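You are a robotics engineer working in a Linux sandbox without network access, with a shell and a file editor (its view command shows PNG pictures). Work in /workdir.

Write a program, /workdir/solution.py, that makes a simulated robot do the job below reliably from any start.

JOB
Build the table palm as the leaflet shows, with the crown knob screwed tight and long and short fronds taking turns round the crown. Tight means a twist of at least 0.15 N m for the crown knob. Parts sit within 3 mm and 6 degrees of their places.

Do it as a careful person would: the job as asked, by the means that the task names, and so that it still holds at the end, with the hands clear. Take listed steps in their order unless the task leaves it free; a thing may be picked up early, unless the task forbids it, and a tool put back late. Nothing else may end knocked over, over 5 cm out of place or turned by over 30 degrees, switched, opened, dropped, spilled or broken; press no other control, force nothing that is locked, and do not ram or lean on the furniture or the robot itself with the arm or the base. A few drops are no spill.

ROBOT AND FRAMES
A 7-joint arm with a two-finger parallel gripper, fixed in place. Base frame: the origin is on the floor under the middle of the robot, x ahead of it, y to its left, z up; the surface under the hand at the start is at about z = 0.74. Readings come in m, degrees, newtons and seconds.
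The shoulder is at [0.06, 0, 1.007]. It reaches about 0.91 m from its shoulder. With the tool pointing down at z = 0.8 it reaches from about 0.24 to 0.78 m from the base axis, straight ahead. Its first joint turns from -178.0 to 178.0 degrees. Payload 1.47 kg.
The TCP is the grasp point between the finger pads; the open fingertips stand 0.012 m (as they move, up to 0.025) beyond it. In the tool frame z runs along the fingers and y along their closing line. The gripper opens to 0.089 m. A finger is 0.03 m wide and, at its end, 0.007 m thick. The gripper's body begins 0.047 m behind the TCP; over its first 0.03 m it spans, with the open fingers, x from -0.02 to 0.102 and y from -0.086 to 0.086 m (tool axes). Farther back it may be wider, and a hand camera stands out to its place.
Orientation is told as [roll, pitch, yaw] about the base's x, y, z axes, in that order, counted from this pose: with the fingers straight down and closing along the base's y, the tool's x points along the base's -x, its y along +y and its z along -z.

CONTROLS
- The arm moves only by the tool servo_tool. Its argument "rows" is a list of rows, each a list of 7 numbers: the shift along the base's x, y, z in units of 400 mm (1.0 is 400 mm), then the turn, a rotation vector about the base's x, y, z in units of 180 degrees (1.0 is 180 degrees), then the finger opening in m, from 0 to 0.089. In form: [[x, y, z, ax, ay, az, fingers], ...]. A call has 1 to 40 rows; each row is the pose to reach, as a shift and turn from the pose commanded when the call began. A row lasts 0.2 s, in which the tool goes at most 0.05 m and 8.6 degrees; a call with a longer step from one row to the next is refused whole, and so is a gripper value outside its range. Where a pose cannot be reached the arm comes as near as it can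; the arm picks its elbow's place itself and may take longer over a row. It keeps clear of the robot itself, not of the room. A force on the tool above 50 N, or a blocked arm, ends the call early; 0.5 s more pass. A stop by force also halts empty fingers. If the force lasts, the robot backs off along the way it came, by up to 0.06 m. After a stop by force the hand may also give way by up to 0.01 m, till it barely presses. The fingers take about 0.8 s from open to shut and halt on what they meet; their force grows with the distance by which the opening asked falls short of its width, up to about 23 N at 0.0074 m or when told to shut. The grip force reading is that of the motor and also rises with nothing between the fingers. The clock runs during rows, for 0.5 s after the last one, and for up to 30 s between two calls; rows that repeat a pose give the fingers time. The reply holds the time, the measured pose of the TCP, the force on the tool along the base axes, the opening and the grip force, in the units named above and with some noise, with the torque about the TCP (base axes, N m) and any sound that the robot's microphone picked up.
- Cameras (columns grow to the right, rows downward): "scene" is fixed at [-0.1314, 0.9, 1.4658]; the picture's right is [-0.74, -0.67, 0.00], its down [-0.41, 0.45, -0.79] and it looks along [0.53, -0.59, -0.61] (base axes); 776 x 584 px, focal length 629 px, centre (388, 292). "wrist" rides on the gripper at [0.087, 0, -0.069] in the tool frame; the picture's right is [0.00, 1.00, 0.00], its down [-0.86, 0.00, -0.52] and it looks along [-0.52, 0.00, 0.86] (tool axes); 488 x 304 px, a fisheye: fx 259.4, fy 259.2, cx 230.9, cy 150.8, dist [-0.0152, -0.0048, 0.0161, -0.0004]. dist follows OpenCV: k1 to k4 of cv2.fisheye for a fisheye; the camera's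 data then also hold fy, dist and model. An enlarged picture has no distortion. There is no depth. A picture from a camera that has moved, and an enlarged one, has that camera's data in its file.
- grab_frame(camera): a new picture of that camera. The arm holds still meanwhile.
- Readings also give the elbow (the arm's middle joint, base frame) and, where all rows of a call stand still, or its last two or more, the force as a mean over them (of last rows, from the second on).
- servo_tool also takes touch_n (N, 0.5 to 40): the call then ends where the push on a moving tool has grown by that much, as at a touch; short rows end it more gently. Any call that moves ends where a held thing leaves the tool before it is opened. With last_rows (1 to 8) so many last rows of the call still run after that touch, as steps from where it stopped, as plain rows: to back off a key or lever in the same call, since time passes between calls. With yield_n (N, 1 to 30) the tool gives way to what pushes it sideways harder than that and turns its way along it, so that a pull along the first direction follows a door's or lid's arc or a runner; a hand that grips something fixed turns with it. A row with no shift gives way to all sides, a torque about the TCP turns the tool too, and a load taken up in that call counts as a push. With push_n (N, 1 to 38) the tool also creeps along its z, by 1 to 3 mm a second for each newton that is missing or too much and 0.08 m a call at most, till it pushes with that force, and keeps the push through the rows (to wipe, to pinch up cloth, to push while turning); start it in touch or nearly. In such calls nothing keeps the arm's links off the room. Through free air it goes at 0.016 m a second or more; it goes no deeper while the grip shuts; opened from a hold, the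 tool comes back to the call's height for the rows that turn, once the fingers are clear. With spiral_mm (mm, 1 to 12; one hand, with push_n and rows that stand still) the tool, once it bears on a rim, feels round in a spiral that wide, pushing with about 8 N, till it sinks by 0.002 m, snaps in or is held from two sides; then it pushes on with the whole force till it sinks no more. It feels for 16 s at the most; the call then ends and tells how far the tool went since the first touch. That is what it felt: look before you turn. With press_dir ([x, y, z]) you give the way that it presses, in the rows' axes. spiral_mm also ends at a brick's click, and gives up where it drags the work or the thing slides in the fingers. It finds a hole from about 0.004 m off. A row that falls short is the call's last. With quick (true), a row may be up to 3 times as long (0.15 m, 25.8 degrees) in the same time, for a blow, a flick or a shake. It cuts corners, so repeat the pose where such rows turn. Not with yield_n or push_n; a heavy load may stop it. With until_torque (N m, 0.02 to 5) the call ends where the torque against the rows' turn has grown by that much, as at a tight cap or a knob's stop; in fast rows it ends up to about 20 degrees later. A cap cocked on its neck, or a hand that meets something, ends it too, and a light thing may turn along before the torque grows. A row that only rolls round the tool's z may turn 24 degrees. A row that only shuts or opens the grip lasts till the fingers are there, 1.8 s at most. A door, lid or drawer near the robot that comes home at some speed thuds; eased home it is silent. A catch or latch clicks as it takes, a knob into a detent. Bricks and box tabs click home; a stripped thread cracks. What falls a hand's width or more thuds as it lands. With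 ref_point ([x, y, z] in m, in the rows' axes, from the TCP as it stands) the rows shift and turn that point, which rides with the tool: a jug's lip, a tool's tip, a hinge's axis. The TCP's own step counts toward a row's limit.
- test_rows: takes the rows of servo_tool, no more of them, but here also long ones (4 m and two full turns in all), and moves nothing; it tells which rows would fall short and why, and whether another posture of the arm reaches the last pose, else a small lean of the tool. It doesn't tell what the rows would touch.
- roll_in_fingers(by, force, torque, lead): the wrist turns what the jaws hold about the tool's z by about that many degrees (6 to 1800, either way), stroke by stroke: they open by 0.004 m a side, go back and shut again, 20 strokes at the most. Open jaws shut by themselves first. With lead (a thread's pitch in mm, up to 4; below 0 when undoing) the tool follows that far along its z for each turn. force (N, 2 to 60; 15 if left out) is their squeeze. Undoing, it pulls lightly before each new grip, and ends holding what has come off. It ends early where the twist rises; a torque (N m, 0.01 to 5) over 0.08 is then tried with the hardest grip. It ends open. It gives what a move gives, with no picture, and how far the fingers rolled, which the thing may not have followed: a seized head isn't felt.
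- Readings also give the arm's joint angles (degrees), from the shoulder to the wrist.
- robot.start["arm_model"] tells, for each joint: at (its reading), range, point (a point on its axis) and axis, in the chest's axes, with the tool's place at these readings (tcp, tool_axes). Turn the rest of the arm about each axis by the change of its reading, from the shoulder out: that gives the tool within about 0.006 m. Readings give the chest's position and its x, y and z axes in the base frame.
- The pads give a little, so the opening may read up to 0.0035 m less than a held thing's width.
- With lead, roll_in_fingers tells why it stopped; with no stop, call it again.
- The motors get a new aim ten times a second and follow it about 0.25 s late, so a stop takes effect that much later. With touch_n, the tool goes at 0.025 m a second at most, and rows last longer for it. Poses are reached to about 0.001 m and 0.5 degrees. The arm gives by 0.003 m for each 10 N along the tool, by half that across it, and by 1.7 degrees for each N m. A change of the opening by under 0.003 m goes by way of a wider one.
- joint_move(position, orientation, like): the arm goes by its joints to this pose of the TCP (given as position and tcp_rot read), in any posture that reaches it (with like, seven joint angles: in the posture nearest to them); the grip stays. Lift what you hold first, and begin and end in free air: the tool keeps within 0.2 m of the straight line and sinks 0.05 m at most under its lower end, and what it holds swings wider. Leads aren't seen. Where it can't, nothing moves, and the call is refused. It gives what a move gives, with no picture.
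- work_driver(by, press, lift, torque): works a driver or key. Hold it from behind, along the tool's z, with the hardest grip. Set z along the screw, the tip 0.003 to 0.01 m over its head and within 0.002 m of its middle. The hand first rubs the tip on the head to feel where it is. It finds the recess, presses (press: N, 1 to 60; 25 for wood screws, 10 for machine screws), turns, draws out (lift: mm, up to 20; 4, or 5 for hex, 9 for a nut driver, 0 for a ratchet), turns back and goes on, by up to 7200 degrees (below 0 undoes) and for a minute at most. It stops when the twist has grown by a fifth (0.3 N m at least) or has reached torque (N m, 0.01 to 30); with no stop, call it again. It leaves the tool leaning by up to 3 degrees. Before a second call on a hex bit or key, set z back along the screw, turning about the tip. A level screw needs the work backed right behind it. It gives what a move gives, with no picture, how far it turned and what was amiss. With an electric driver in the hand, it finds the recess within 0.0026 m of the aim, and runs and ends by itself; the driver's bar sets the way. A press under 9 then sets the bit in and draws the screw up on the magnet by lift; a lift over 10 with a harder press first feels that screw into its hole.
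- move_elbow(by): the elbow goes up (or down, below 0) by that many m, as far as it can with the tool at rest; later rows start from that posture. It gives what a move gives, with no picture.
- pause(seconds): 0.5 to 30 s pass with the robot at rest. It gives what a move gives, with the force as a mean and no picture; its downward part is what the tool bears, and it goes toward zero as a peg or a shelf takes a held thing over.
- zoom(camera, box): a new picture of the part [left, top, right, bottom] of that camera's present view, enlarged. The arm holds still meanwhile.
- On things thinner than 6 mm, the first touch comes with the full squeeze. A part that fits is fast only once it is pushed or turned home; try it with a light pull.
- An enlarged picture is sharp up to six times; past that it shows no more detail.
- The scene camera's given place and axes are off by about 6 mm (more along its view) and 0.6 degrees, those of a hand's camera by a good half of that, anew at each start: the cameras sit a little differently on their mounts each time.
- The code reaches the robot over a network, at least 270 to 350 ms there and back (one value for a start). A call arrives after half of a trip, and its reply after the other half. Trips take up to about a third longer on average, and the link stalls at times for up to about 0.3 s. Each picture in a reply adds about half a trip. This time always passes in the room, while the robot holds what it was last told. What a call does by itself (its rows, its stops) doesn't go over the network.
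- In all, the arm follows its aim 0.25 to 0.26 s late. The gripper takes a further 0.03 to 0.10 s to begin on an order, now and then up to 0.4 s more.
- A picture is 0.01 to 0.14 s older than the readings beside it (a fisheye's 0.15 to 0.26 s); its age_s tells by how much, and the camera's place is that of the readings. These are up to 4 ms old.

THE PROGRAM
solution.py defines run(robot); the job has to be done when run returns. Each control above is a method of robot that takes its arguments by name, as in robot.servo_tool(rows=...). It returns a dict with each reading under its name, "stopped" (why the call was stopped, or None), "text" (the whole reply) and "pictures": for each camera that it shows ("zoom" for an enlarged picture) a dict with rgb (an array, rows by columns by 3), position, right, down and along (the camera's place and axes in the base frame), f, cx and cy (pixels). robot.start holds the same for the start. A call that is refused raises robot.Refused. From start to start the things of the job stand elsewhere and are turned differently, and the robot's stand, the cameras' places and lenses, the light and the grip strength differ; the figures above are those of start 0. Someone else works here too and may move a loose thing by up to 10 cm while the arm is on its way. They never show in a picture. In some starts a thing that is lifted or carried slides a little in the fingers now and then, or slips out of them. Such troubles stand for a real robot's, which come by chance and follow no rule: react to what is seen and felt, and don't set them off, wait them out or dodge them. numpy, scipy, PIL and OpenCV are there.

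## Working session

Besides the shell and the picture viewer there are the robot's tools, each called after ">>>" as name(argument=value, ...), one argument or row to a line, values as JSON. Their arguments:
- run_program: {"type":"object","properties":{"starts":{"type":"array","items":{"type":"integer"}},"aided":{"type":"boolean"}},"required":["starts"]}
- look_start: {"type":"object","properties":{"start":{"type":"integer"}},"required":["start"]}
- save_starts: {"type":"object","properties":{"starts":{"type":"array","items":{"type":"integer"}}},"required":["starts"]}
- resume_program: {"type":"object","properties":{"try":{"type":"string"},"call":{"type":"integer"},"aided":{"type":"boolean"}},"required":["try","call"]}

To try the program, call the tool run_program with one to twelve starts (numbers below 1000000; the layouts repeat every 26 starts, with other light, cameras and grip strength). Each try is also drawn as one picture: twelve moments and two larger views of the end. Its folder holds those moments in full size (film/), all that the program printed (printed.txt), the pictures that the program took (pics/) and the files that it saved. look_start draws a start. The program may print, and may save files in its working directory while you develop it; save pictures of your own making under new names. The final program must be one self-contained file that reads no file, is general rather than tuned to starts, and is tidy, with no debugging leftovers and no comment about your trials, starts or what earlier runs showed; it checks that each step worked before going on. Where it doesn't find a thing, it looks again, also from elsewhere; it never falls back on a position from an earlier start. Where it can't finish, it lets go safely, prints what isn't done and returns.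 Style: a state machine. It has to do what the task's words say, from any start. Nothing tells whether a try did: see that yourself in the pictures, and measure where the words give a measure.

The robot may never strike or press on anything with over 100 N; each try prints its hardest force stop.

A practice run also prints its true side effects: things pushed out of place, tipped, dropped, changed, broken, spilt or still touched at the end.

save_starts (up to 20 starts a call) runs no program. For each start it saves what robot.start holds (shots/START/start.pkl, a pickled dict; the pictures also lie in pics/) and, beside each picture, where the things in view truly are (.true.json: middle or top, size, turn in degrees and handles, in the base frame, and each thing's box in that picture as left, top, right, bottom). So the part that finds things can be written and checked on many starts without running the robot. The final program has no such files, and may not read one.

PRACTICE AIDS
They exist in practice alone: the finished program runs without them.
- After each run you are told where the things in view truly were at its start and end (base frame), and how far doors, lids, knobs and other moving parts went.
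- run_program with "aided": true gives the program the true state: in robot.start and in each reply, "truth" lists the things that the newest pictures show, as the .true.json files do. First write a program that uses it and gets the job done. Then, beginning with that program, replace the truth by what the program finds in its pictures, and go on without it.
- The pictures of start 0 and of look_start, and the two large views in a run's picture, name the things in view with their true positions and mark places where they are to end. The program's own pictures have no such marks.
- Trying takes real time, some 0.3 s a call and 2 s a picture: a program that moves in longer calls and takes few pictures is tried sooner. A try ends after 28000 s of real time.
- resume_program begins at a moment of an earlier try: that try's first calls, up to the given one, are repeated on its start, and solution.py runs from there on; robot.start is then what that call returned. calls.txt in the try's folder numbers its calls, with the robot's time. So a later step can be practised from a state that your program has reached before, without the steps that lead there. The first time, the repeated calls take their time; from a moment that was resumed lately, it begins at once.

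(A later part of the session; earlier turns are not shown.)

```bash
cd /workdir; sed -n 330,440p src/i_job.py; cat src/f_site.py src/g_plan.py
```

```text
        arm.settle(shifted(tool, (Frond.TAB + 0.003) * Z))
        self.lower_onto(shifted(tool, -0.002 * Z), touch=force, spiral=3)
        if not arm.reply["stopped"]:
            arm.line(shifted(arm.aim, -0.004 * Z), step=0.002, touch_n=force)
        if not arm.reply["stopped"] and arm.force[2] < 3:
            arm.line(shifted(arm.aim, 0.04 * Z))
            raise Lost("the tab has met no slot")
        self.let_go(RELEASE, -Planner.APPROACH * arm.aim[:3, 2])

    def plant(self):
        """Pushes a frond into its slot in the crown."""
        arm, site = self.arm, self.site
        self.carry(self.plan.goal, 0.06)
        self.check_load()
        self.push_home(self.plan.goal, 10)
        return self.check_frond

    def check_frond(self):
        """Sees that the frond stands home in a slot that is meant for it."""
        arm, site, frond = self.arm, self.site, self.part
        site.loose.append(frond)
        obstacles, views = site.obstacles(), []
        for _ in range(2):
            views.append(arm.look(frond.middle, self.span(frond), obstacles, 0.26, 35, views))
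        found = fit_frond(views, frond, site, site.covers(frond), (0.003, 0.0015, 0.0007))
        distance, angle = gap(found.pose, self.plan.goal)
        if found.quality < 0.6 or distance > 0.003 or angle > 6:
            raise Lost(f"the {frond.kind.name} is not seen home in its slot")
        site.loose.remove(frond)
        self.step_done(self.plan.goal)
        return self.choose

    # ---- bringing a part to where it can be used

    def park(self):
        """Stands a frond in an empty holder."""
        arm, site = self.arm, self.site
        self.carry(self.plan.goal, 0.05)
        self.check_load()
        self.push_home(self.plan.goal, 5)
        self.part.pose = self.plan.goal
        site.loose.append(self.part)
        return self.inspect

    def set_down(self):
        arm = self.arm
        self.carry(self.plan.goal, 0.04)
        arm.line(shifted(self.tool_for(self.plan.goal), 0.012 * Z))
        arm.line(shifted(arm.aim, -0.018 * Z), step=0.004, touch_n=2)
        self.let_go(0.012, -Planner.APPROACH * arm.aim[:3, 2])
        self.site.loose.append(self.part)
        return self.inspect

    def turn_over(self):
        """Stands a frond on the tip of its blade and lets it swing in a light grip till it lies on its belly."""
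        arm, kind, goal = self.arm, self.part.kind, self.plan.goal
        self.carry(goal, 0.03)
        arm.line(shifted(self.tool_for(goal), -0.008 * Z), step=0.004, touch_n=1.2)
        arm.grip(arm.width - 0.002)
        start, yaw = arm.aim.copy(), azimuth_of(goal[:3, 1]) - 90
        tip = apply(start @ self.in_hand, kind.tip) * [1, 1, 0] + apply(goal, kind.blade_cloud)[:, 2].min() * Z
        pivot = (kind.heel + kind.neck) / 2
        on_pads = apply(self.in_hand, pivot)
        lean = rotvec_of(frame(-Z, start[:3, 1]) @ frame(start[:3, 2], start[:3, 1]).T)
        path = []
        for share in np.linspace(0, 1, 21)[1:]:
            frond = on_tip(kind, tip - 0.02 * share * heading(yaw), yaw, kind.belly_pitch + 64 - 56 * share)
            turn = spin(0.7 * share * lean) @ start[:3, :3]
            path.append(pose(turn, apply(frond, pivot) - turn @ on_pads))
        arm.follow(path)
        self.let_go(0.012, Planner.APPROACH * Z)
        self.part.pose = on_tip(kind, tip - 0.02 * heading(yaw), yaw, kind.belly_pitch)
        self.site.loose.append(self.part)
        return self.inspect

    # ---- when something has gone wrong, and the end

    def recover(self):
        """Puts back what the hand holds, then goes on from the survey or from the choice of a part."""
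        arm, site = self.arm, self.site
        if arm.load is not None:
            self.plan.goal = self.part.pose
            holder = site.holder_of(self.part)
            if holder is not None:
                self.plan.goal = upright(self.part.pose, holder[:3, 3] + (Frond.TAB - HOLDER_HEIGHT) * Z)
            (self.set_down if holder is None else self.park)()
        return self.survey if self.must_look else self.choose

    def finish(self):
        """Takes the hand well clear of the palm."""
        arm, site = self.arm, self.site
        side = azimuth_of(site.pot[:3, 3] - site.shoulder)
        side -= 45 * np.sign(side)
        arm.travel(pose(frame(-Z, heading(side)), site.shoulder * [1, 1, 0] + 0.38 * heading(side) + (site.table + 0.38) * Z),
                   site.obstacles())
        return None

    def give_up(self):
        left = self.STEPS[len(self.site.built):]
        print("Not done:", ", ".join(kind.name for kind in left))
        if self.arm.load is not None:
            self.arm.line(shifted(self.arm.aim, -0.4 * Z), step=0.005, touch_n=2)
            self.let_go(0.012, 0.06 * Z)
        return None if self.site.pot is None else self.finish


def run(robot):
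    Job(robot).run()


# ---------------------------------------------------------------- what stands on the table

class Site:
    """All that is known of the table and the things on it."""
    ROD_RADIUS, ROD_LENGTH, STUD_LENGTH = 0.005, 0.184, 0.013

    def __init__(self, table, shoulder):
        self.table, self.shoulder = table, shoulder
        self.pot = self.leaflet = self.rack = None
        self.boards, self.loose, self.built = [], [], []

    def floor(self, points):
        """The height of what lies under each point: the table or a board."""
        heights = np.full(len(points), self.table)
        for T, size in self.boards:
            heights[(np.abs(apply(inverse(T), points)[:, :2]) < np.array(size) / 2).all(1)] = T[2, 3]
        return heights

    def holders(self):
        return [] if self.rack is None else [self.rack @ pose(None, place) for place in HOLDERS]

    def holder_of(self, frond):
        return next((holder for holder in self.holders()
                     if gap(holder, frond.pose)[0] < 0.009 and frond.pose[2, 2] > 0.95), None)

    def pot_bodies(self):
        return [apply(self.pot, lathed((60, -38), (76, -4), (76, 0))),
                apply(self.pot, lathed((5, 0), (5, 1000 * self.ROD_LENGTH)))]

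    def leaflet_bodies(self):
        if self.leaflet is None:
            return []
        front = sheet_points((0, SHEET_LENGTH), (-SHEET_WIDTH / 2, SHEET_WIDTH / 2))
        return [apply(self.leaflet, np.vstack([front, front * [1.4, 1, 0]]))]

    def fixtures(self):
        """Bodies of all that is not there to be picked up."""
        holders = [apply(holder, box(*HOLDER_SIZE, -HOLDER_HEIGHT, 0)) for holder in self.holders()]
        return self.pot_bodies() + self.leaflet_bodies() + holders + [body for part in self.built for body in part.bodies]

    def move_pot(self, T):
        for part in self.built:
            part.pose = shifted(part.pose, T[:3, 3] - self.pot[:3, 3])
        self.pot = T

    def seat(self):
        """The height at which the next part of the trunk comes to rest."""
        return self.pot[2, 3] + sum(part.kind.height for part in self.built if part.kind in TRUNK)

    def planted(self):
        return [part for part in self.built if isinstance(part.kind, Frond)]

    def crown(self):
        return next(part for part in self.built if part.kind is CROWN)

    def slots(self):
        return [self.crown().pose @ slot for slot in SLOTS]

    def free_slots(self, kind):
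        """The empty slots that this kind of frond may take, long and short taking turns."""
        slots = self.slots()
        taken = {min(range(8), key=lambda k: gap(slots[k], frond.pose)[0]): frond.kind for frond in self.planted()}
        return [slot for k, slot in enumerate(slots)
                if k not in taken and all((k - j) % 2 == (other is not kind) for j, other in taken.items())]

    def canopy(self, points):
        """Heights that are safe even if someone has moved the pot or a part."""
        heights = np.full(len(points), self.table + 0.115)
        if self.pot is not None:
            top = max([self.pot[2, 3] + self.ROD_LENGTH] + [part.cloud[:, 2].max() for part in self.built])
            near = np.linalg.norm(points[:, :2] - self.pot[:2, 3], axis=1) < (0.25 if self.planted() else 0.135)
            heights[near] = top + 0.008
        return heights

    def obstacles(self, without=None):
        column = np.vstack([circle(0.07, z, 24) for z in np.arange(0.75, 1.11, 0.02)]) + self.shoulder * [1, 1, 0]
        clouds = [(column, 0.01)]
        if self.pot is None:
            return Obstacles(clouds, lambda points: self.table + 0.235, self.canopy)
        bowl = np.vstack([circle(r, 0, 80) for r in np.arange(POT_RADIUS, 0, -0.008)] + [circle(0.07, -0.018, 80)])
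        clouds += [(apply(self.pot, bowl), 0.002),
                   (apply(self.pot, grid([0], [0], np.arange(0, self.ROD_LENGTH, 0.004))), self.ROD_RADIUS)]
        if self.leaflet is not None:
            sheet = sheet_points(np.linspace(0, SHEET_LENGTH, 20), np.linspace(-SHEET_WIDTH / 2, SHEET_WIDTH / 2, 28))
            clouds.append((apply(self.leaflet, np.vstack([sheet, sheet[::3] * [1.4, 1, 0]])), 0.012))
        for T, (length, width) in self.boards:
            rim = grid(np.linspace(-0.5, 0.5, 61), np.linspace(-0.5, 0.5, 61), [0])
            clouds.append((apply(T, rim[np.abs(rim).max(1) == 0.5] * [length, width, 0] - 0.003 * Z), 0.001))
        block = grid(*(np.linspace(-side / 2, side / 2, 6) for side in HOLDER_SIZE), (0, -0.008))
        clouds += [(apply(holder, block), 0.0) for holder in self.holders()]
        clouds += [(part.cloud, 0.0) for part in self.loose + self.built if part is not without]
        return Obstacles(clouds, self.floor, self.canopy)

    def covers(self, part=None):
        """Bodies that may hide this part, or be taken for it."""
        return self.pot_bodies() + self.leaflet_bodies() + [
            body for other in self.loose + self.built
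            if other is not part and (part is None or np.linalg.norm(other.middle - part.middle) < 0.25)
            for body in other.bodies]


# ---------------------------------------------------------------- choosing how to hold a part and where to put it

RELEASE = 0.008


class Hold:
    """A way to hold a part: the tool's pose in the part's frame, and the part's width between the fingers."""

    def __init__(self, rotation, contact, aside, depth, width, cost):
        """The contact lies aside of the pads' middle line and by depth within the fingertips."""
        self.grasp = pose(rotation, contact + rotation @ [-aside, 0, depth - finger_tip(width)])
        self.width, self.cost = width, cost


@functools.lru_cache(None)
def upright_holds(kind):
    """Across a round part that stands on the table, from above or leaning."""
    holds = []
    for azimuth, tilt in itertools.product(range(0, 360, 15), (0, 10, 20, 30, 40, -10, -20)):
        aside = -np.clip(0.0004 * tilt, -0.008, 0.008)
        _, cosine, sine = heading(90, abs(tilt))
        depth = (kind.grip_height - kind.tip_height - (0.015 - abs(aside)) * sine) / cosine
        holds.append(Hold(frame(heading(azimuth, tilt - 90), heading(azimuth, tilt)), kind.grip_height * Z,
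                          aside, depth, kind.width, abs(tilt) / 8))
    return holds


def spares_blade(kind, hold):
    blade = Obstacles([(kind.blade_cloud, 0.0)], lambda points: -1.0, None)
    return all(blade.hand(hold.grasp, hold.width + spare, Planner.APPROACH) > 0.003 for spare in (0, 0.016))


@functools.lru_cache(None)
def flank_holds(kind):
    """On the two flanks of a frond's stalk, from any side."""
    holds, stalk = [], np.linspace(kind.heel, kind.neck, 24)
    for lean, share, aside, depth in itertools.product(range(-180, 180, 10), (0.3, 0.45, 0.6), (-0.005, 0, 0.005),
                                                       (0.006, 0.011, 0.016)):
        for camera in (1, -1):
            hold = Hold(frame(heading(0, lean - 90), camera * heading(0, lean)), kind.heel + share * (kind.neck - kind.heel),
                        aside, depth, Frond.THICKNESS, 0.0)
            on_pad = apply(inverse(hold.grasp), stalk)
            covered = ((np.abs(on_pad[:, 0]) < 0.013) & (on_pad[:, 2] < finger_tip(hold.width) - 0.001)).mean()
            hold.cost = 600 * max(0.022 - covered * np.linalg.norm(kind.neck - kind.heel), 0) + 4 * share
            if spares_blade(kind, hold):
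                holds.append(hold)
    return holds


@functools.lru_cache(None)
def edge_holds(kind):
    """On the back and the belly of a frond's stalk, for a frond that lies on its side."""
    holds, along = [], unit(kind.neck - kind.heel)
    for side, camera, lean, share, aside, depth in itertools.product(
            (1, -1), (1, -1), range(0, 61, 10), (0.5, 0.65), (-0.008, -0.004, 0, 0.004, 0.008), (0.002, 0.005, 0.008)):
        _, cosine, sine = heading(90, lean)
        rotation = frame(-cosine * side * Y - sine * along, camera * (cosine * along - sine * side * Y))
        hold = Hold(rotation, kind.heel + share * (kind.neck - kind.heel), aside, depth, Frond.BREADTH,
                    8 + 500 * (0.008 - depth) + 200 * abs(aside))
        if spares_blade(kind, hold):
            holds.append(hold)
    return holds


def on_tip(kind, place, yaw, pitch):
    """A frond with the tip of its blade on this place."""
    turn = spin(yaw * Z) @ spin(pitch * Y)
    return pose(turn, place - (turn @ kind.tip) * [1, 1, 0] - (kind.blade_cloud @ turn[2]).min() * Z)


def backed(tool, distance):
    return shifted(tool, -distance * tool[:3, 2])


def tightness(room):
    """The cost of having only so much room."""
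    return np.inf if room < 0 else 12 * max(1 - room / 0.008, 0) ** 2 + 2 * max(1 - room / 0.025, 0)


class Plan:
    """How to pick a part up, and the pose to bring it to."""

    def __init__(self, hold, opening, goal, cost):
        self.hold, self.opening, self.goal, self.cost = hold, opening, goal, cost


class Planner:
    """Finds the holds that leave the hand most room, both where a part lies and where it is to go."""
    APPROACH = 0.055

    def __init__(self, arm, site, part, failed):
        self.arm, self.site, self.part = arm, site, part
        self.failed = [tool for tool in failed if gap(tool, part.pose)[0] < 0.1]
        self.obstacles = site.obstacles(without=part)

    def effort(self, *tools):
        """The cost of the arm's postures for these tool poses."""
        model, cost = self.arm.joints_model, 0.0
        for tool in tools:
            joints = model.posture(tool)
            if joints is None or self.obstacles.cloud(model.links(joints), Obstacles.LINK_RADIUS) < 0.01:
                return np.inf
            cost = max(cost, 12 * model.strain(joints) ** 2 + abs(joints[6]) / 120 + abs(joints[2]) / 15)
        return cost

    def picks(self, holds):
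        """The holds that the hand has room for where the part lies, with cost and opening, the cheapest first."""
        around, picks = self.obstacles.within(self.part.middle, 0.3), []
        for hold in holds:
            tool = self.part.pose @ hold.grasp
            if tool[2, 2] > -0.4:
                continue
            cost = hold.cost + 10 * sum(gap(tool, other)[0] < 0.015 and gap(tool, other)[1] < 25 for other in self.failed)
            wide = tightness(around.hand(tool, hold.width + 0.016, self.APPROACH))
            narrow = np.inf if wide < 3 else 3 + tightness(around.hand(tool, hold.width + 0.009, self.APPROACH))
            if min(wide, narrow) < np.inf:
                picks.append((cost + min(wide, narrow), hold.width + (0.016 if wide <= narrow else 0.009), hold))
        return sorted(picks, key=lambda pick: pick[0])

    def best(self, holds, goals, limit=np.inf):
        """The cheapest plan that brings the part to one of the goals, or None."""
        surroundings = [self.obstacles.within(goal[:3, 3], 0.28) for goal in goals]
        best, tried = None, 0
        for cost, opening, hold in self.picks(holds):
            if cost >= limit or tried > 40:
                break
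            ends = [(tightness(around.hand(goal @ hold.grasp, hold.width + RELEASE, self.APPROACH)), goal)
                    for goal, around in zip(goals, surroundings) if (goal @ hold.grasp)[2, 2] < -0.3]
            ends = sorted((end for end in ends if cost + end[0] < limit), key=lambda end: end[0])
            if not ends:
                continue
            tool = self.part.pose @ hold.grasp
            cost += self.effort(tool, backed(tool, self.APPROACH))
            tried += 0.1
            for extra, goal in ends:
                if cost + extra < limit - 1:
                    end = goal @ hold.grasp
                    total = cost + extra + self.effort(end, shifted(end, 0.06 * Z))
                    tried += 0.1
                    if total < limit:
                        best, limit = Plan(hold, opening, goal, total), total
        return best

    def holds(self):
        kind = self.part.kind
        if isinstance(kind, Frond):
            return flank_holds(kind) if abs(self.part.pose[2, 1]) < 0.7 else edge_holds(kind)
        return upright_holds(kind)

    def on_rod(self, height):
        return [pose(spin(yaw * Z), [*self.site.pot[:2, 3], height]) for yaw in range(0, 360, 30)]

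    def to_thread(self):
        return self.best(self.holds(), self.on_rod(self.site.pot[2, 3] + Site.ROD_LENGTH))

    def to_screw(self):
        straight = [hold for hold in self.holds() if hold.grasp[2, 2] < -0.999]
        return self.best(straight, self.on_rod(self.site.pot[2, 3] + Site.ROD_LENGTH))

    def to_plant(self):
        return self.best(self.holds(), self.site.free_slots(self.part.kind), limit=45)

    def to_park(self):
        """Into an empty holder, from where the frond can be taken in another hold."""
        taken = [self.site.holder_of(part) for part in self.site.loose]
        goals = [holder @ pose(spin(yaw * Z), (Frond.TAB - HOLDER_HEIGHT) * Z) for holder in self.site.holders() for yaw in (0, 180)
                 if not any(other is not None and gap(other, holder)[0] < 0.01 for other in taken)]
        blade = self.part.kind.blade_cloud
        return self.best(self.holds(), [goal for goal in goals if self.obstacles.cloud(apply(goal, blade)) > 0.006])

    def free_places(self, radius, count):
        """The places on the open table, in easy reach, that have most room round them."""
        shoulder = self.site.shoulder * [1, 1, 0] + self.site.table * Z
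        places = np.array([shoulder + r * heading(azimuth) for r in np.arange(0.3, 0.61, 0.03) for azimuth in range(-45, 61, 3)])
        places = places[places[:, 0] > TABLE_EDGE + radius + 0.03]
        places[:, 2] = self.site.floor(places)
        level = np.array([np.ptp(self.site.floor(place + circle(radius, count=16))) == 0 for place in places])
        standing = self.obstacles.points[self.obstacles.points[:, 2] > self.site.table + BOARD_HEIGHT + 0.002]
        room = cKDTree(standing[:, :2]).query(places[:, :2])[0]
        score = np.minimum(room, radius + 0.07) - 0.06 * ~level - 0.03 * np.linalg.norm(places - self.part.middle, axis=1)
        chosen = []
        for place in places[np.argsort(-score)]:
            if len(chosen) < count and all(np.linalg.norm(place - other) > 0.08 for other in chosen):
                chosen.append(place)
        return chosen

    def to_turn_over(self):
        """Onto the tip of its blade at a free place, from where it can be laid down on its belly."""
        kind, goals = self.part.kind, []
        for place, yaw in itertools.product(self.free_places(0.08, 2), range(0, 360, 30)):
            goals.append(on_tip(kind, place + 0.04 * heading(yaw), yaw, kind.belly_pitch + 64))
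        return self.best(self.holds(), goals)

    def to_move(self):
        """To a free place, lying as it does, and a frond with its tab towards the robot."""
        part, goals = self.part, []
        for place in self.free_places(np.ptp(part.kind.points, axis=0).max() / 2, 2):
            outward = azimuth_of(place - self.site.shoulder)
            for turn in (0, 30, -30) if isinstance(part.kind, Frond) else range(0, 360, 45):
                goal = pose(spin((outward + turn - azimuth_of(part.pose[:3, 0])) * Z) @ part.pose[:3, :3])
                goals.append(shifted(goal, place - apply(goal, part.kind.middle) * [1, 1, 0]
                                     - apply(goal, part.kind.points)[:, 2].min() * Z))
        return self.best(self.holds(), goals)
```

```bash
cd /workdir; cat src/e_parts.py
```

```text
# ---------------------------------------------------------------- the parts

def filled(pieces, step):
    """Points all through convex pieces, about a step apart."""
    spans = [np.linspace(piece[a], piece[b], int(2 * np.ptp(piece, axis=0).max() / step) + 2).reshape(-1, 3)
             for piece in pieces for a, b in [np.triu_indices(len(piece), 1)]]
    points = np.vstack(list(pieces) + spans)
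    return points[np.unique(np.floor(points / step), axis=0, return_index=True)[1]]


def lathed(*profile):
    """A convex body of revolution, from pairs of radius and height in mm."""
    return np.vstack([circle(radius / 1000, z / 1000, 20) for radius, z in profile])


def box(length, width, low, high):
    return grid((-length / 2, length / 2), (-width / 2, width / 2), (low, high))


class Round(Shape):
    """A part of the trunk. Its frame is in the middle of its underside, z up."""

    def __init__(self, name, pieces, width, grip, rims=()):
        super().__init__(pieces)
        self.name, self.width = name, width
        self.tip_height, self.grip_height = np.array(grip) / 1000
        self.height = self.points[:, 2].max()
        top = np.linalg.norm(self.points[self.points[:, 2] == self.height, :2], axis=1).max()
        self.cloud = np.vstack([filled(pieces, 0.006)] + [circle(r, self.height, 40) for r in np.arange(top, 0, -0.004)])
        self.rims = np.vstack([loop(circle(r / 1000, z / 1000, 60)) for r, z in rims] + [np.zeros((0, 6))])
        self.hole = loop(circle(0.0055, self.height, 60))
        self.edges = np.vstack([self.rims, self.hole])


class Frond(Shape):
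    """A frond. Its frame is where the tab meets the stalk, the tab pointing down and the blade along x."""
    TAB, THICKNESS, BREADTH = 0.018, 0.008, 0.011

    def __init__(self, name, stalk, rib, widths, sweep, droop, rests):
        stalk = np.insert(np.vstack([[(-4, 0), (4, 0)], stalk]), 1, 0, axis=1) / 1000
        u = np.linspace(0, 1, 24)[:, None]
        spine = np.hstack([(1 - u) ** 3, 3 * u * (1 - u) ** 2, 3 * u * u * (1 - u), u ** 3]) @ np.insert(rib, 1, 0, axis=1) / 1000
        along = unit(np.gradient(spine, axis=0, edge_order=2))
        width = np.polynomial.chebyshev.chebval(2 * u - 1, widths) / 1000
        rise = along * np.polyval(sweep, width) - np.cross(along, Y) * np.polyval(droop, width)
        tips = [spine + rise + side * width * Y for side in (1, -1)]
        leaflets = [np.stack([spine - 0.0035 * along, belly - 0.0018 * along, tip, belly + 0.0018 * along,
                              spine + 0.0035 * along], 1) for tip in tips for belly in [0.2 * spine + 0.8 * tip]]
        joints = np.vstack([stalk[3:5].mean(0), spine[2::3]])
        girth = np.linspace(0.002, 0.0006, len(joints))[:, None, None] * np.array([Y, -Y, Z - X, X - Z])
        ribs = [np.vstack((joints[:, None] + girth)[i:i + 2]) for i in range(len(joints) - 1)]
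        tab = np.vstack([box(0.008, 0.005, -0.0155, 0), box(0.0056, 0.0026, -self.TAB, 0)])
        super().__init__([np.vstack([stalk + 0.0035 * Y, stalk - 0.0035 * Y]), tab, *np.vstack(leaflets), *ribs])
        self.name, self.cloud, self.tip = name, filled(self.pieces, 0.004), spine[-1]
        self.heel, self.neck = 0.004 * Z, stalk[2:5].mean(0)
        self.blade_cloud = filled([leaflet for side in leaflets for leaflet in side[5:]], 0.004)
        self.stalk_marks = np.linspace(self.heel, self.neck, 8)
        self.blade_marks = np.vstack([(0.3 * spine + 0.7 * tip)[1::3] for tip in tips] + [spine[[0, 8, 16, 23]]])
        self.belly_pitch = dict(rests)[0]
        self.rests = [self.lying(roll, pitch) for roll, pitch in rests]
        self.rests.append(pose(spin(3 * Y), (BOARD_HEIGHT + self.TAB) * Z - self.middle[0] * X))

    def lying(self, roll, pitch):
        turn = spin(pitch * Y) @ spin(roll * X)
        return pose(turn, [*(-turn @ self.middle)[:2], -(self.points @ turn[2]).min()])


FOOT = Round("trunk foot", [lathed((27, 0), (27, 9), (17, 26))], 0.053, (2, 5), [(17, 26), (27, 9)])
SECTION = Round("trunk section", [lathed((14.5, 0), (18.3, 27))], 0.036, (9, 26), [(18, 27)])
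COCONUTS = Round("coconut ring", [lathed((16, 0), (16, 16)), lathed((21, 0), (26, 7), (21, 14))], 0.048, (2, 7), [(16, 16)])
CROWN = Round("crown", [lathed((29, 0), (29, 22))], 0.058, (5, 14), [(29, 22)])
KNOB = Round("crown knob", [lathed((9, 0), (9, 6)), lathed((12.8, 5), (12.8, 22), (2, 30))], 0.0255, (8, 15))
LONG = Frond("long frond", [(35.6, 23.1), (34.4, 29.6), (28.2, 30.2), (-3.9, 10.3)],
             [(36.8, 29.1), (65.5, 54.0), (111.9, 36.8), (123.5, 13.4)], (18.4, -3.4, -7.3), (0.395, -0.001), (0.29, -0.0027),
             [(0, 11), (180, -18), (70, 0), (-70, 0)])
SHORT = Frond("short frond", [(26.1, 31.4), (26.0, 39.2), (18.8, 40.6), (-3.9, 10.9)],
              [(23.8, 40.6), (35.6, 73.5), (75.4, 88.3), (96.9, 73.1)], (16.4, -3.0, -6.6), (0.265, 0.0006), (0.18, 0.0002),
              [(68, 11), (-68, 11), (0, 42), (180, -48)])
TRUNK = [FOOT] + [SECTION] * 4 + [COCONUTS, CROWN]
SLOTS = [pose(spin(45 * k * Z), 0.02035 * heading(45 * k) + CROWN.height * Z) for k in range(8)]
SLOT_EDGES = rectangle(0.0086, 0.0056, count=6)
HOLDER_EDGES = np.vstack([rectangle(*HOLDER_SIZE, count=8), SLOT_EDGES])
CROWN_EDGES = np.vstack([CROWN.rims] + [np.hstack([apply(slot, SLOT_EDGES[:, :3]), SLOT_EDGES[:, 3:] @ slot[:3, :3].T])
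                                        for slot in SLOTS])


class Part:
    """One of the things to build with, where it was last seen."""

    def __init__(self, kind, T, quality=1.0):
        self.kind, self.pose, self.quality = kind, T, quality

    @property
    def middle(self):
        return apply(self.pose, self.kind.middle)

    @property
    def bodies(self):
        return self.kind.bodies(self.pose)

    @property
    def cloud(self):
        return apply(self.pose, self.kind.cloud)


def soft(excess, width):
    return np.clip(0.5 + excess / width, 0, 1)


def greenness(view):
    def make():
        a, b = view.tint
        leafy = 0.7 * (a + b - 0.42 - 12 / (view.rgb[..., 1] + 6))
        return soft(np.minimum(np.minimum(leafy, a + 0.2 * b - 0.1), b + 0.05), 0.2)
    return view.cached("greenness", make)


def brassiness(view):
    def make():
        a, b = view.tint
        return cv2.morphologyEx(soft(np.minimum(b + 0.3 * a - 0.5, 0.2 - a), 0.2), cv2.MORPH_CLOSE, np.ones((5, 5)))
    return view.cached("brassiness", make)


def showing(views, point):
    return [view for view in views if view.sample(view.free, view.project(point[None]))[0] > 0.99]


def edge_score(views, curves, T):
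    """How well curves lie on edges, from 0 to 1."""
    total = count = 0
    for view in views:
        points = apply(T, curves[:, :3])
        pixels = view.project(points)
        step = unit(view.project(points + 0.001 * curves[:, 3:] @ T[:3, :3].T) - pixels)[:, ::-1] * [1, -1]
        step *= max(1.2, 0.0005 * view.focal / np.linalg.norm(T[:3, 3] - view.eye))
        rise = view.sample(contrast(view), pixels + step) - view.sample(contrast(view), pixels - step)
        seen = view.sample(view.free, pixels) > 0.99
        total, count = total + np.minimum(np.linalg.norm(rise[seen], axis=1) / 0.15, 1).sum(), count + seen.sum()
    return total / max(count, len(curves) / 2)


def find_holes(view, field, z):
    """Places at the height z that are darker than all that lies round them."""
    light = view.plan(contrast(view)[..., 1], (*field.low, z), field.step, field.size)
    seen = view.plan(view.free, (*field.low, z), field.step, field.size)
    reach = round(0.0105 / field.step)
    round_about = cv2.circle(np.zeros((2 * reach + 1,) * 2, np.uint8), (reach, reach), reach, 1)
    score = cv2.erode(light * (seen > 0.99), round_about) - cv2.GaussianBlur(light, (0, 0), 0.003 / field.step)
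    return [T[:3, 3] for _, T in field.peaks(score * (seen > 0.99), None, z, 0.008, 0.12)]


def ring_kinds(view, points):
    """The rings whose colour these points all have."""
    spots = view.project(points)
    a, b = (view.sample(channel, spots) for channel in view.tint)
    if a.std() > 0.1 or view.sample(contrast(view), spots)[:, 1].std() > 0.17:
        return []
    if a.mean() > 0.15:
        return [CROWN] if b.mean() > 0.2 else []
    if b.mean() + 0.5 * a.mean() > 0.45:
        return [COCONUTS]
    return [FOOT, SECTION] if a.mean() < -0.12 else []


def find_rings(views, site, field):
    """The parts with a hole that stand upright in the field."""
    rings = []
    for view in reversed(views):
        hidden = view.draw(site.fixtures())
        for place in find_holes(view, field, site.table + 0.027):
            pixel = view.project(place)
            if hidden[tuple(pixel.astype(int)[::-1])] or any(
                    np.linalg.norm(view.project(apply(ring.pose, ring.kind.height * Z)) - pixel)
                    * np.linalg.norm(place - view.eye) / view.focal < 0.48 * ring.kind.width for ring in rings):
                continue
            options = []
            for kind in ring_kinds(view, place + circle(0.0105, count=16)):
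                floor = site.floor(view.on_level(pixel, site.table + kind.height)[None])[0]
                T = pose(None, view.on_level(pixel, floor + kind.height) - kind.height * Z)
                T = fit_edges([view], kind.edges, T, SLIDE, (0.003, 0.0015))[0]
                others = [other for other in showing(views, T[:3, 3]) if other is view or
                          edge_score([other], kind.edges, fit_edges([other], kind.edges, T, SLIDE, (0.004, 0.002))[0]) > 0.6]
                T = fit_edges(others, kind.edges, T, SHIFT, (0.004, 0.002, 0.0015), stiffness=0.5)[0]
                options.append(Part(kind, T, edge_score(others, kind.rims, T)))
            best = max(options, key=lambda ring: ring.quality + 0.12 * (ring.kind is FOOT), default=None)
            if best is not None and best.quality > 0.77:
                rings.append(best)
    return rings


def find_knobs(views, site, field, covers):
    z = site.table + 0.02
    brass = field.lay(views, lambda view: view.cached("free brass", lambda: brassiness(view) * ~view.draw(covers, 2)), z)
    marks = np.vstack([circle(0.005, count=8), circle(0.009, count=12), circle(0.022, count=20)])
    score = field.gather([brass] * 20 + [-brass] * 20, marks) / 20
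    knobs = []
    for _, T in field.peaks(score, None, z, 0.03, 0.4)[:3]:
        T[2, 3] = site.floor(T[None, :3, 3])[0]
        T, overlap, _ = fit_outline(showing(views, T[:3, 3]), KNOB, T, SHIFT, (0.002, 0.001), brassiness, covers, 0.3)
        if overlap > 0.7:
            knobs.append(Part(KNOB, T, overlap))
    return knobs


def guess_fronds(views, site, field, covers):
    """Rough poses of fronds, the likeliest first, from the colours of stalk and blade."""
    masks = {id(view): greenness(view) * ~view.draw(covers, 1) for view in views}
    colours = {"stalk": lambda a, b: a < 0.45,
               LONG: lambda a, b: (b < 0.27 + 0.6 * a) & (a > 0.25),
               SHORT: lambda a, b: (b > 0.27 + 0.6 * a) & (a > 0.3)}
    images = {(name, id(view)): cv2.dilate(masks[id(view)] * (0.3 + 0.7 * np.float32(test(*view.tint))), None)
              for name, test in colours.items() for view in views}
    layers, guesses = {}, []
    for kind in (LONG, SHORT):
        names = ["stalk"] * 2 * len(kind.stalk_marks) + [kind] * len(kind.blade_marks)
        for rest in kind.rests:
            marks = apply(rest, np.vstack([kind.stalk_marks, kind.stalk_marks, kind.blade_marks]))
            keys = [(name, round(z / 0.008)) for name, z in zip(names, marks[:, 2])]
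            for name, level in set(keys) - set(layers):
                layers[name, level] = field.lay(views, lambda view: images[name, id(view)], site.table + 0.008 * level)
            score, turned = field.search([layers[key] for key in keys], marks, range(0, 360, 6))
            guesses += [Part(kind, T @ rest, quality) for quality, T in field.peaks(score, turned, site.table, 0.015, 0.5)]
    return sorted(guesses, key=lambda guess: -guess.quality)


def fit_frond(views, frond, site, covers, cells, **options):
    """Refines a frond's pose. A tab that stands in a holder is left out of the comparison."""
    if site.holder_of(frond) is not None:
        covers = covers + [apply(frond.pose, box(0.012, 0.01, -Frond.TAB - 0.002, 0))]
    T, overlap, sights = fit_outline(views, frond.kind, frond.pose, ANYHOW, cells, greenness, covers, **options)
    return Part(frond.kind, T, overlap * min(sights / 0.5, 1))


def find_fronds(views, site, field, covers):
    def blade(frond):
        return apply(frond.pose, frond.kind.blade_marks).mean(0)

    def others(frond=None):
        return covers + [body for other in fronds if other is not frond for body in other.bodies]

    guesses, fronds = guess_fronds(views, site, field, covers), []
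    for _ in range(16):
        if not guesses:
            break
        rivals = [guess for guess in guesses if np.linalg.norm(blade(guess) - blade(guesses[0])) < 0.025]
        seeing = sorted(showing(views, blade(rivals[0])), key=lambda view: np.linalg.norm(view.eye - blade(rivals[0])))[:4]
        best = max((fit_frond(seeing, rival, site, others(), (0.005, 0.003)) for rival in rivals[:4]
                    if rival.quality > rivals[0].quality - 0.15), key=lambda frond: frond.quality)
        guesses = [guess for guess in guesses if guess not in rivals]
        if best.quality > 0.6:
            fronds.append(best)
            tree = cKDTree(best.cloud)
            guesses = [guess for guess in guesses
                       if np.median(tree.query(apply(guess.pose, guess.kind.blade_marks))[0]) > 0.012]
    fronds = [fit_frond(showing(views, blade(frond)), frond, site, others(frond), (0.002, 0.001)) for frond in fronds]
    return [frond for frond in fronds if frond.quality > 0.65]


def refit(views, part, site):
    """A part's pose from close pictures, with a quality that tells whether it is there at all."""
    kind, covers = part.kind, site.covers(part)
    if isinstance(kind, Frond):
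        found = fit_frond(views, part, site, covers, (0.003, 0.0015, 0.0007))
        return found if found.quality > 0.7 else None
    if kind is KNOB:
        T, overlap, sights = fit_outline(views, kind, part.pose, SHIFT, (0.002, 0.001, 0.0005), brassiness, covers, 0.3)
        return Part(kind, T, overlap) if overlap > 0.75 and sights > 0.4 else None
    T = fit_edges(views, kind.hole, part.pose, SHIFT, (0.004, 0.003, 0.0015), stiffness=0.05)[0]
    T = fit_edges(views, kind.edges if kind is CROWN else kind.hole, T, LEANING, (0.002, 0.001, 0.0006), stiffness=0.002)[0]
    if angle_between(T[:3, 2], Z) < 5:
        T = pose(None, apply(T, kind.height * Z) - kind.height * Z)
    quality = min(edge_score([view], kind.hole, T) for view in views)
    return Part(kind, T, quality) if quality > 0.7 else None


def on_trunk(view, part):
    """Whether the far side of the part's top shows its colour, and what lies beyond it does not."""
    top = apply(part.pose, part.kind.height * Z)
    arc = np.array([heading(azimuth_of(top - view.eye) + turn) for turn in range(-50, 51, 5)])
    return part.kind in ring_kinds(view, top + 0.012 * arc) and \
        part.kind not in ring_kinds(view, top + (part.kind.width / 2 + 0.007) * arc)


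def fit_crown(views, T, covers, search):
    """The pose of the crown on the trunk from its rim and its slots, or None. search tries every turn of it."""
    if search:
        T = fit_edges(views, CROWN.rims, T, SLIDE, (0.004, 0.002), covers=covers)[0]

        def lightness(candidate):
            spots = apply(candidate, [slot[:3, 3] + 0.002 * k * slot[:3, 0] for slot in SLOTS for k in (-1, 0, 1)])
            return sum(view.sample(contrast(view), view.project(spots))[:, 1].sum() for view in views)
        T = min((pose(spin(yaw * Z), T[:3, 3]) for yaw in range(45)), key=lightness)
    T, support = fit_edges(views, CROWN_EDGES, T, FLAT, (0.002, 0.001, 0.0007), stiffness=0.05, covers=covers)
    return T if support > 0.45 else None


def still_there(view, part, site):
    """False if the picture shows the part's place, and the part is not in it."""
    kind = part.kind
    if kind in TRUNK:
        T = fit_edges([view], kind.hole, part.pose, SLIDE, (0.003, 0.0015))[0]
        return edge_score([view], kind.hole, T) > 0.7
    image = brassiness if kind is KNOB else greenness
    _, overlap, sights = fit_outline([view], kind, part.pose, SLIDE, (0.002, 0.001), image, site.covers(part))
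    return overlap > 0.55 or sights < 0.15


def fit_in_hand(view, part, site):
    """The pose of a part that may have slid between the pads and turned about their closing line."""
    kind, (across, _, along), none = part.kind, view.tool[:3, :3].T, np.zeros(3)
    closing = view.tool[:3, 1]
    freedom = np.array([[*across, *none], [*along, *none], [*none, *closing], [*closing, *none]])
    if kind in TRUNK:
        T, support = fit_edges([view], kind.hole, part.pose, freedom, (0.004, 0.003, 0.0015, 0.0006), stiffness=0.05)
        return T if support > 0.5 else part.pose
    about = apply(inverse(part.pose) @ view.tool, 0.015 * Z)
    image, cells = (brassiness, (0.002, 0.001, 0.0004)) if kind is KNOB else (greenness, (0.003, 0.0015, 0.0006))
    T, overlap, sights = fit_outline([view], kind, part.pose, freedom, cells, image, (), 0.3, about)
    return T if overlap > 0.75 and sights > 0.1 else part.pose
```

```bash
cd /workdir; cat src/c_fit.py src/d_find.py
```

```text
# ---------------------------------------------------------------- searching and fitting

class Field:
    """A level grid over part of the table, onto which the pictures are laid."""

    def __init__(self, low, high, step):
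        self.low, self.step = np.array(low[:2], float), step
        self.size = np.ceil((np.array(high[:2]) - self.low) / step).astype(int) + 1

    def places(self, z=0.0):
        xs, ys = (self.low[i] + self.step * np.arange(self.size[i]) for i in (0, 1))
        return grid(xs, ys, [z]).reshape(len(xs), len(ys), 3).transpose(1, 0, 2)

    def lay(self, views, evidence, z, least=1.0):
        """The mean, at the height z, of what the views that see a place say about it."""
        total, weight = np.zeros((2, *self.size[::-1]), np.float32)
        for view in views:
            seen = view.plan(view.free, (*self.low, z), self.step, self.size)
            total += seen * view.plan(evidence(view), (*self.low, z), self.step, self.size)
            weight += seen
        return total / np.maximum(weight, least)

    def gather(self, layers, points):
        """For every place the sum of the layers, each read at its point's offset from there."""
        total = np.zeros(self.size[::-1], np.float32)
        (w, h), offsets = self.size, np.round(np.asarray(points)[:, :2] / self.step).astype(int)
        for layer, (i, j) in zip(layers, offsets):
            if abs(i) < w and abs(j) < h:
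                total[max(0, -j):h - max(0, j), max(0, -i):w - max(0, i)] += \
                    layer[max(0, j):h + min(0, j), max(0, i):w + min(0, i)]
        return total

    def search(self, layers, points, yaws):
        """The mean score of a pattern of points at every place, and the yaw that gives it."""
        best = np.full(self.size[::-1], -np.inf, np.float32)
        turned = np.zeros(self.size[::-1], np.float32)
        for yaw in yaws:
            score = self.gather(layers, points @ spin(yaw * Z).T)
            turned[score > best] = yaw
            np.maximum(best, score, out=best)
        return best / len(points), turned

    def peaks(self, score, turned, z, apart, least):
        """The local best scores with their poses, the best first."""
        size = 2 * int(apart / self.step) + 1
        rows, columns = np.nonzero((score >= cv2.dilate(score, np.ones((size, size), np.uint8))) & (score > least))
        found = []
        for j, i in sorted(zip(rows, columns), key=lambda cell: -score[cell]):
            T = pose(spin((0 if turned is None else turned[j, i]) * Z), [*(self.low + self.step * np.array([i, j])), z])
            if all(gap(T, other)[0] > apart for _, other in found):
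                found.append((float(score[j, i]), T))
        return found


SLIDE = np.eye(6)[[0, 1]]
SHIFT = np.eye(6)[[0, 1, 2]]
FLAT = np.eye(6)[[0, 1, 5]]
UPRIGHT = np.eye(6)[[0, 1, 2, 5]]
LEANING = np.eye(6)[[0, 1, 2, 3, 4]]
ANYHOW = np.eye(6)


def nudged(T, change, about):
    """The pose after a shift (mm) and a turn (degrees) about a point of the thing, both in base axes."""
    turn, pivot = spin(change[3:]), apply(T, about)
    return pose(turn @ T[:3, :3], pivot + turn @ (T[:3, 3] - pivot) + change[:3] / 1000)


def loop(points):
    """A closed curve as points with their tangents."""
    return np.hstack([points, unit(np.roll(points, -1, 0) - np.roll(points, 1, 0))])


def rectangle(length, width, z=0.0, count=6):
    corners = np.array([[1, 1, 0], [-1, 1, 0], [-1, -1, 0], [1, -1, 0]]) * [length / 2, width / 2, 0] + z * Z
    return np.array([[*(a + share * (b - a)), *unit(b - a)] for a, b in zip(corners, np.roll(corners, -1, 0))
                     for share in np.linspace(0.15, 0.85, count)])


def contrast(view):
    return view.cached("contrast", lambda: np.log(view.rgb + 12))


def fit_edges(views, curves, T, freedom, reaches, image=contrast, stiffness=0.01, covers=()):
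    """Moves a thing till its curves lie on edges. Returns its pose and the share of points with an edge.

    reaches tells, round by round, how far to each side an edge is sought; covers are bodies in the way.
    """
    start, change, about = T, np.zeros(len(freedom)), curves[:, :3].mean(0)
    masks = [np.float32(view.free * ~view.draw(covers, 2)) if len(covers) else view.free for view in views]
    support = 0.0
    for reach in reaches:
        matches, in_sight = [], 0
        for view, mask in zip(views, masks):
            points = apply(T, curves[:, :3])
            pixels = view.project(points)
            along = unit(view.project(points + 0.001 * curves[:, 3:] @ T[:3, :3].T) - pixels)
            normals = along[:, ::-1] * [1, -1]
            scale = view.focal / np.linalg.norm(T[:3, 3] - view.eye)
            half = max(reach * scale, 2.0)
            offsets = np.linspace(-half, half, 2 * int(half * 1.5) + 1)
            spots = pixels[:, None] + offsets[:, None] * normals[:, None]
            step = normals[:, None] * max(0.8, 0.00015 * scale)
            rise = view.sample(image(view), spots + step) - view.sample(image(view), spots - step)
            strength = np.linalg.norm(rise.reshape(*spots.shape[:2], -1), axis=2)
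            peak = (strength * np.exp(-0.5 * (offsets / half) ** 2))[:, 1:-1].argmax(1) + 1
            a, b, c = (strength[np.arange(len(peak)), peak + k] for k in (-1, 0, 1))
            fine = np.clip((a - c) / np.minimum(2 * (a + c - 2 * b), -1e-6), -1, 1)
            seen = view.sample(mask, spots).min(1) > 0.99
            good = seen & (b > 0.035) & (b >= np.maximum(a, c))
            found = pixels + (offsets[peak] + fine * (offsets[1] - offsets[0]))[:, None] * normals
            matches.append((view, curves[good, :3], found[good], normals[good] * 1000 / scale, np.minimum(b[good] / 0.15, 1)))
            in_sight += seen.sum()
        if sum(len(match[1]) for match in matches) < 12:
            return T, 0.0

        def misses(x):
            moved = nudged(start, x @ freedom, about)
            return np.concatenate([((view.project(apply(moved, points)) - found) * normals).sum(1)
                                   for view, points, found, normals, _ in matches])

        trust = np.concatenate([match[4] for match in matches])
        for _ in range(4):
            miss = misses(change)
            J = np.column_stack([(misses(change + 0.01 * e) - miss) / 0.01 for e in np.eye(len(freedom))])
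            weight = trust / (1 + (miss / (250 * reach)) ** 2)
            change = change - np.linalg.solve(J.T @ (J * weight[:, None]) + stiffness * np.eye(len(freedom)),
                                              J.T @ (weight * miss) + stiffness * change)
        T = nudged(start, change @ freedom, about)
        support = (np.abs(misses(change)) < 500 * reach).sum() / max(in_sight, 0.3 * len(curves))
    return T, support


class Shape:
    """A thing as convex pieces, in its own frame."""

    def __init__(self, pieces):
        self.pieces = pieces
        self.points = np.vstack(pieces)
        ends = np.cumsum([0] + [len(piece) for piece in pieces])
        self.spans = [slice(a, b) for a, b in zip(ends, ends[1:])]
        self.middle = (self.points.min(0) + self.points.max(0)) / 2

    def bodies(self, T):
        points = apply(T, self.points)
        return [points[span] for span in self.spans]


class Window:
    """The part of a view round a thing, in cells of a given size, with what is seen of the thing there."""

    def __init__(self, view, shape, T, cell, image, open_to_view):
        self.view, self.shape = view, shape
        self.scale = min(np.linalg.norm(apply(T, shape.middle) - view.eye) / view.focal / cell, 1.0)
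        pixels = view.project(apply(T, shape.points)).clip(0, view.size)
        self.corner = pixels.min(0) - 6 / self.scale
        self.size = tuple((np.ptp(pixels, axis=0) * self.scale).astype(int) + 13)
        self.seen, self.care = self.cut(image), self.cut(open_to_view) > 0.8

    def cut(self, image):
        warp = np.column_stack([np.eye(2), -self.corner]) * self.scale
        return cv2.warpAffine(cv2.GaussianBlur(image, (0, 0), 0.3 / self.scale), warp, self.size)

    def render(self, T):
        canvas = np.zeros((4 * self.size[1], 4 * self.size[0]), np.uint8)
        cells = (self.view.project(apply(T, self.shape.points)) - self.corner) * self.scale
        points = (64 * cells + 24).clip(-1e5, 1e5).round().astype(np.int32)
        for span in self.shape.spans:
            cv2.fillConvexPoly(canvas, cv2.convexHull(points[span]), 255, cv2.LINE_8, 4)
        return cv2.resize(canvas, self.size, interpolation=cv2.INTER_AREA) / np.float32(255)

    def watch(self, T):
        """Limits the comparison to the thing's outline at this pose and a band round it."""
        self.band = self.care & (cv2.dilate(self.render(T), np.ones((7, 7), np.uint8)) > 0.1)

    def misses(self, T):
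        return cv2.GaussianBlur((self.render(T) - self.seen) * self.band, (0, 0), 0.8)[self.band]


def fit_outline(views, shape, T, freedom, cells, image, covers=(), stiffness=0.02, about=None):
    """Moves a thing till its outline matches an image of each view, in ever finer cells.

    Returns its pose, the overlap (0 to 1) of outline and image, and how many whole views of it there are.
    """
    about = shape.middle if about is None else about
    lever = np.linalg.norm(np.ptp(shape.points, axis=0)) / 3
    masks = [np.float32(view.free * ~view.draw(covers, 1)) for view in views]
    start, change, windows = T, np.zeros(len(freedom)), []
    for cell in cells:
        steps = 0.4 * cell * np.abs(freedom) @ np.repeat([1000, np.degrees(1 / lever)], 3)
        windows = [Window(view, shape, T, cell, image(view), mask) for view, mask in zip(views, masks)]

        def misses(x):
            moved = nudged(start, x @ freedom, about)
            return np.concatenate([window.misses(moved) for window in windows])

        for _ in range(5):
            for window in windows:
                window.watch(T)
            if sum(window.band.sum() for window in windows) < 20:
                return T, 0.0, 0.0
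            miss = misses(change)
            J = np.column_stack([(misses(change + step) - misses(change - step)) / 2 for step in np.diag(steps)]) / steps
            weight = 1 / (1 + (miss / 0.5) ** 2)
            step = -np.linalg.solve(J.T @ (J * weight[:, None]) + np.diag(stiffness + 0.02 / steps ** 2),
                                    J.T @ (weight * miss) + stiffness * change)
            size = np.abs(step / steps).max()
            change = change + step * min(1.3, 6 / max(size, 1e-9))
            T = nudged(start, change @ freedom, about)
            if size < 0.2:
                break
    common = either = sights = 0.0
    for window in windows:
        window.watch(T)
        drawn = window.render(T)
        common += np.minimum(drawn, window.seen)[window.band].sum()
        either += np.maximum(drawn, window.seen)[window.band].sum()
        sights += drawn[window.band].sum() / max(drawn.sum(), 1)
    return T, common / max(either, 1), sights


# ---------------------------------------------------------------- the pot, the leaflet and the boards

WORK_AREA = (0.15, -0.66), (0.92, 0.80)
TABLE_HEIGHT, TABLE_EDGE = 0.74, 0.205
POT_HEIGHT, POT_RADIUS, GRAVEL_RADIUS = 0.038, 0.076, 0.068
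GRAVEL_TINT = np.array([-0.04, 0.14])
SHEET_WIDTH, SHEET_LENGTH, SHEET_SLOPE = 0.42, 0.297, 59.0
BOARD_HEIGHT, PARTS_BOARD, RACK_BOARD = 0.008, (0.18, 0.30), (0.30, 0.26)
HOLDER_SIZE, HOLDER_HEIGHT = (0.022, 0.024), 0.016
HOLDERS = grid((-0.1343, 0.0055), (-0.0975, -0.0325, 0.0325, 0.0975), [HOLDER_HEIGHT])


def blueness(view):
    return view.cached("blueness", lambda: (view.rgb[..., 2] - view.rgb[..., 0]) / 80)


def find_pot(views, level, low=WORK_AREA[0], high=WORK_AREA[1]):
    """The middle of the gravel, from the newest view that shows the pot's blue rim, or None."""
    field = Field(low, high, 0.002)
    rim, inside = circle(0.072, count=40), circle(0.062, count=40)
    for view in reversed(views):
        blue = field.lay([view], lambda v: np.clip((v.tint[0] - v.tint[1] - 0.05) * 4, 0, 1), level)
        score = field.gather([blue] * 40 + [-blue] * 40, np.vstack([rim, inside])) / 40
        for _, T in field.peaks(score, None, level, 0.1, 0.35)[:1]:
            return T
    return None


def fit_pot(views, T, finest=0.001, covers=()):
    reaches = [reach for reach in (0.008, 0.004, 0.002, 0.001) if reach >= finest]
    T, support = fit_edges(views, loop(circle(GRAVEL_RADIUS, count=120)), T, SLIDE, reaches, blueness, covers=covers)
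    return T if support > 0.5 else None


def balance(camera, views, centre):
    """Sets the camera's gains so that the gravel shows its true colour."""
    gravel = np.vstack([circle(radius, count=200) for radius in (0.03, 0.04, 0.05)]) + centre
    colours = [view.sample(np.float32(view.raw), view.project(gravel)).mean(0) for view in views
               if view.sample(view.free, view.project(gravel)).min() > 0.99 and fit_pot([view], pose(None, centre), 0.004) is not None]
    if colours:
        red, green, blue = np.median(colours, axis=0)
        camera.gains = np.float32([green / red, 1, green / blue] * np.exp(-np.insert(GRAVEL_TINT, 1, 0)))


def match_gravel(views, centre):
    """Follows patches of gravel through the views: rows of view number, patch number and pixel."""
    step, half, reach = 0.0003, 14, 45
    corner = centre - [250 * step, 250 * step, 0]
    plans = [view.plan(np.float32(view.raw[..., 1]), corner, step, (500, 500)) for view in views]
    spots = [(i, j) for i in range(70, 440, 30) for j in range(70, 440, 30) if 40 < np.hypot(i - 250, j - 250) < 185]
    rows = []
    for (k, plan), (n, (i, j)) in itertools.product(enumerate(plans), enumerate(spots)):
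        patch = plans[0][j - half:j + half + 1, i - half:i + half + 1]
        area = plan[j - half - reach:j + half + reach + 1, i - half - reach:i + half + reach + 1]
        score = cv2.matchTemplate(area, patch, cv2.TM_CCOEFF_NORMED)
        _, best, _, (a, b) = cv2.minMaxLoc(score)
        if best > 0.8 and 0 < min(a, b) and max(a, b) < 2 * reach:
            fine = [(before - after) / (2 * (before + after - 2 * best))
                    for before, after in (score[b, [a - 1, a + 1]], score[[b - 1, b + 1], a])]
            place = corner + step * np.r_[np.add([i + a - reach, j + b - reach], fine), 0]
            rows.append((k, n, *views[k].project(place)))
    return np.array(rows)


def calibrate(camera, views, centre):
    """Sets the camera's mount so that all views agree on the gravel. Returns the gravel's height, or None."""
    rows = match_gravel(views, centre)
    which, patch = rows[:, 0].astype(int), np.unique(rows[:, 1], return_inverse=True)[1]
    if (np.bincount(which) > 30).sum() < 6:
        return None

    def misses(x):
        camera.mount = pose(spin(x[3:6]), x[:3] / 1000)
        places = np.zeros((len(rows), 2))
        for k, view in enumerate(views):
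            view.update()
            places[which == k] = view.on_level(rows[which == k, 2:], centre[2] + x[6] / 1000)[:, :2]
        mean = np.column_stack([np.bincount(patch, places[:, i]) / np.bincount(patch) for i in (0, 1)])
        return np.r_[((places - mean[patch]) * 30 / mean.std(0).mean()).ravel(), 0.05 * x[:3]]

    fit = least_squares(misses, np.zeros(7), loss="soft_l1", f_scale=0.15)
    if np.median(np.abs(misses(fit.x))) > 0.25:
        camera.mount = np.eye(4)
        return None
    return centre[2] + fit.x[6] / 1000


def sheet_points(ups, acrosses):
    return np.array([up * heading(0, SHEET_SLOPE) + across * Y for up in ups for across in acrosses])


def find_leaflet(views, table):
    """The pose of the middle of the leaflet's lower edge, x pointing behind it, or None."""
    def paper(view):
        a, b = view.tint
        return view.cached("paper", lambda: np.float32((np.abs(a - 0.03) < 0.11) & (np.abs(b) < 0.13) & (view.rgb[..., 1] > 45)))

    field, edge = Field((0.1, -0.8), (1.2, 1.0), 0.006), SHEET_WIDTH / 2
    ups = (0.008, 0.05, 0.10, 0.15)
    on = np.vstack([sheet_points(ups[:1], np.linspace(0.008 - edge, edge - 0.008, 16)),
                    sheet_points(ups[1:], np.linspace(0.008 - edge, edge - 0.008, 5))])
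    off = np.vstack([grid([-0.008], np.linspace(-edge, edge, 16), [0]), sheet_points(ups, (-edge - 0.01, edge + 0.01))])
    levels = {z: field.lay(views, paper, table + z) for z in set(on[:, 2]) | set(off[:, 2])}
    layers = [levels[z] for z in on[:, 2]] + [-levels[z] for z in off[:, 2]]
    score, turned = field.search(layers, np.vstack([on, off]), range(-180, 180, 2))
    found = field.peaks(score, turned, table, 0.3, 0.25)
    return found[0][1] if found else None


def find_board(views, table, size, holders=()):
    """The pose of the middle of a light board's top, or None."""
    def lightness(view):
        return view.cached("lightness", lambda: contrast(view)[..., 1] * np.float32(view.tint[0] < 0.1)
                           + np.float32(view.tint[0] >= 0.1) * np.median(contrast(view)[..., 1]))

    top, field = table + BOARD_HEIGHT, Field(*WORK_AREA, 0.003)
    light = cv2.GaussianBlur(field.lay(views, lightness, top, 1e-3), (0, 0), 1)
    slope = [np.clip(cv2.Sobel(light, cv2.CV_32F, *order) / 0.5, -1, 1) for order in ((1, 0), (0, 1))]
    outline = rectangle(*size, count=10)
    best = (0.3, None)
    for yaw in range(-90, 90, 2):
        turn = spin(yaw * Z)
        inward = [slope[0] * n[0] + slope[1] * n[1] for n in np.cross(Z, outline[::10, 3:]) @ turn.T]
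        score = field.gather([side for side in inward for _ in range(10)], outline[:, :3] @ turn.T) / len(outline)
        j, i = np.unravel_index(score.argmax(), score.shape)
        if score[j, i] > best[0]:
            best = score[j, i], pose(turn, [*(field.low + field.step * np.array([i, j])), top])
    if best[1] is None:
        return None
    T = fit_edges(views, rectangle(*size, count=20), best[1], FLAT, (0.005, 0.003, 0.002), lightness)[0]
    if len(holders):
        def brightness(candidate):
            spots = apply(candidate, holders)
            return sum((view.sample(lightness(view), view.project(spots)) * view.sample(view.free, view.project(spots))).sum()
                       / max(view.sample(view.free, view.project(spots)).sum(), 1) for view in views)
        T = min((T, T @ pose(spin(180 * Z))), key=brightness)
    return T
```

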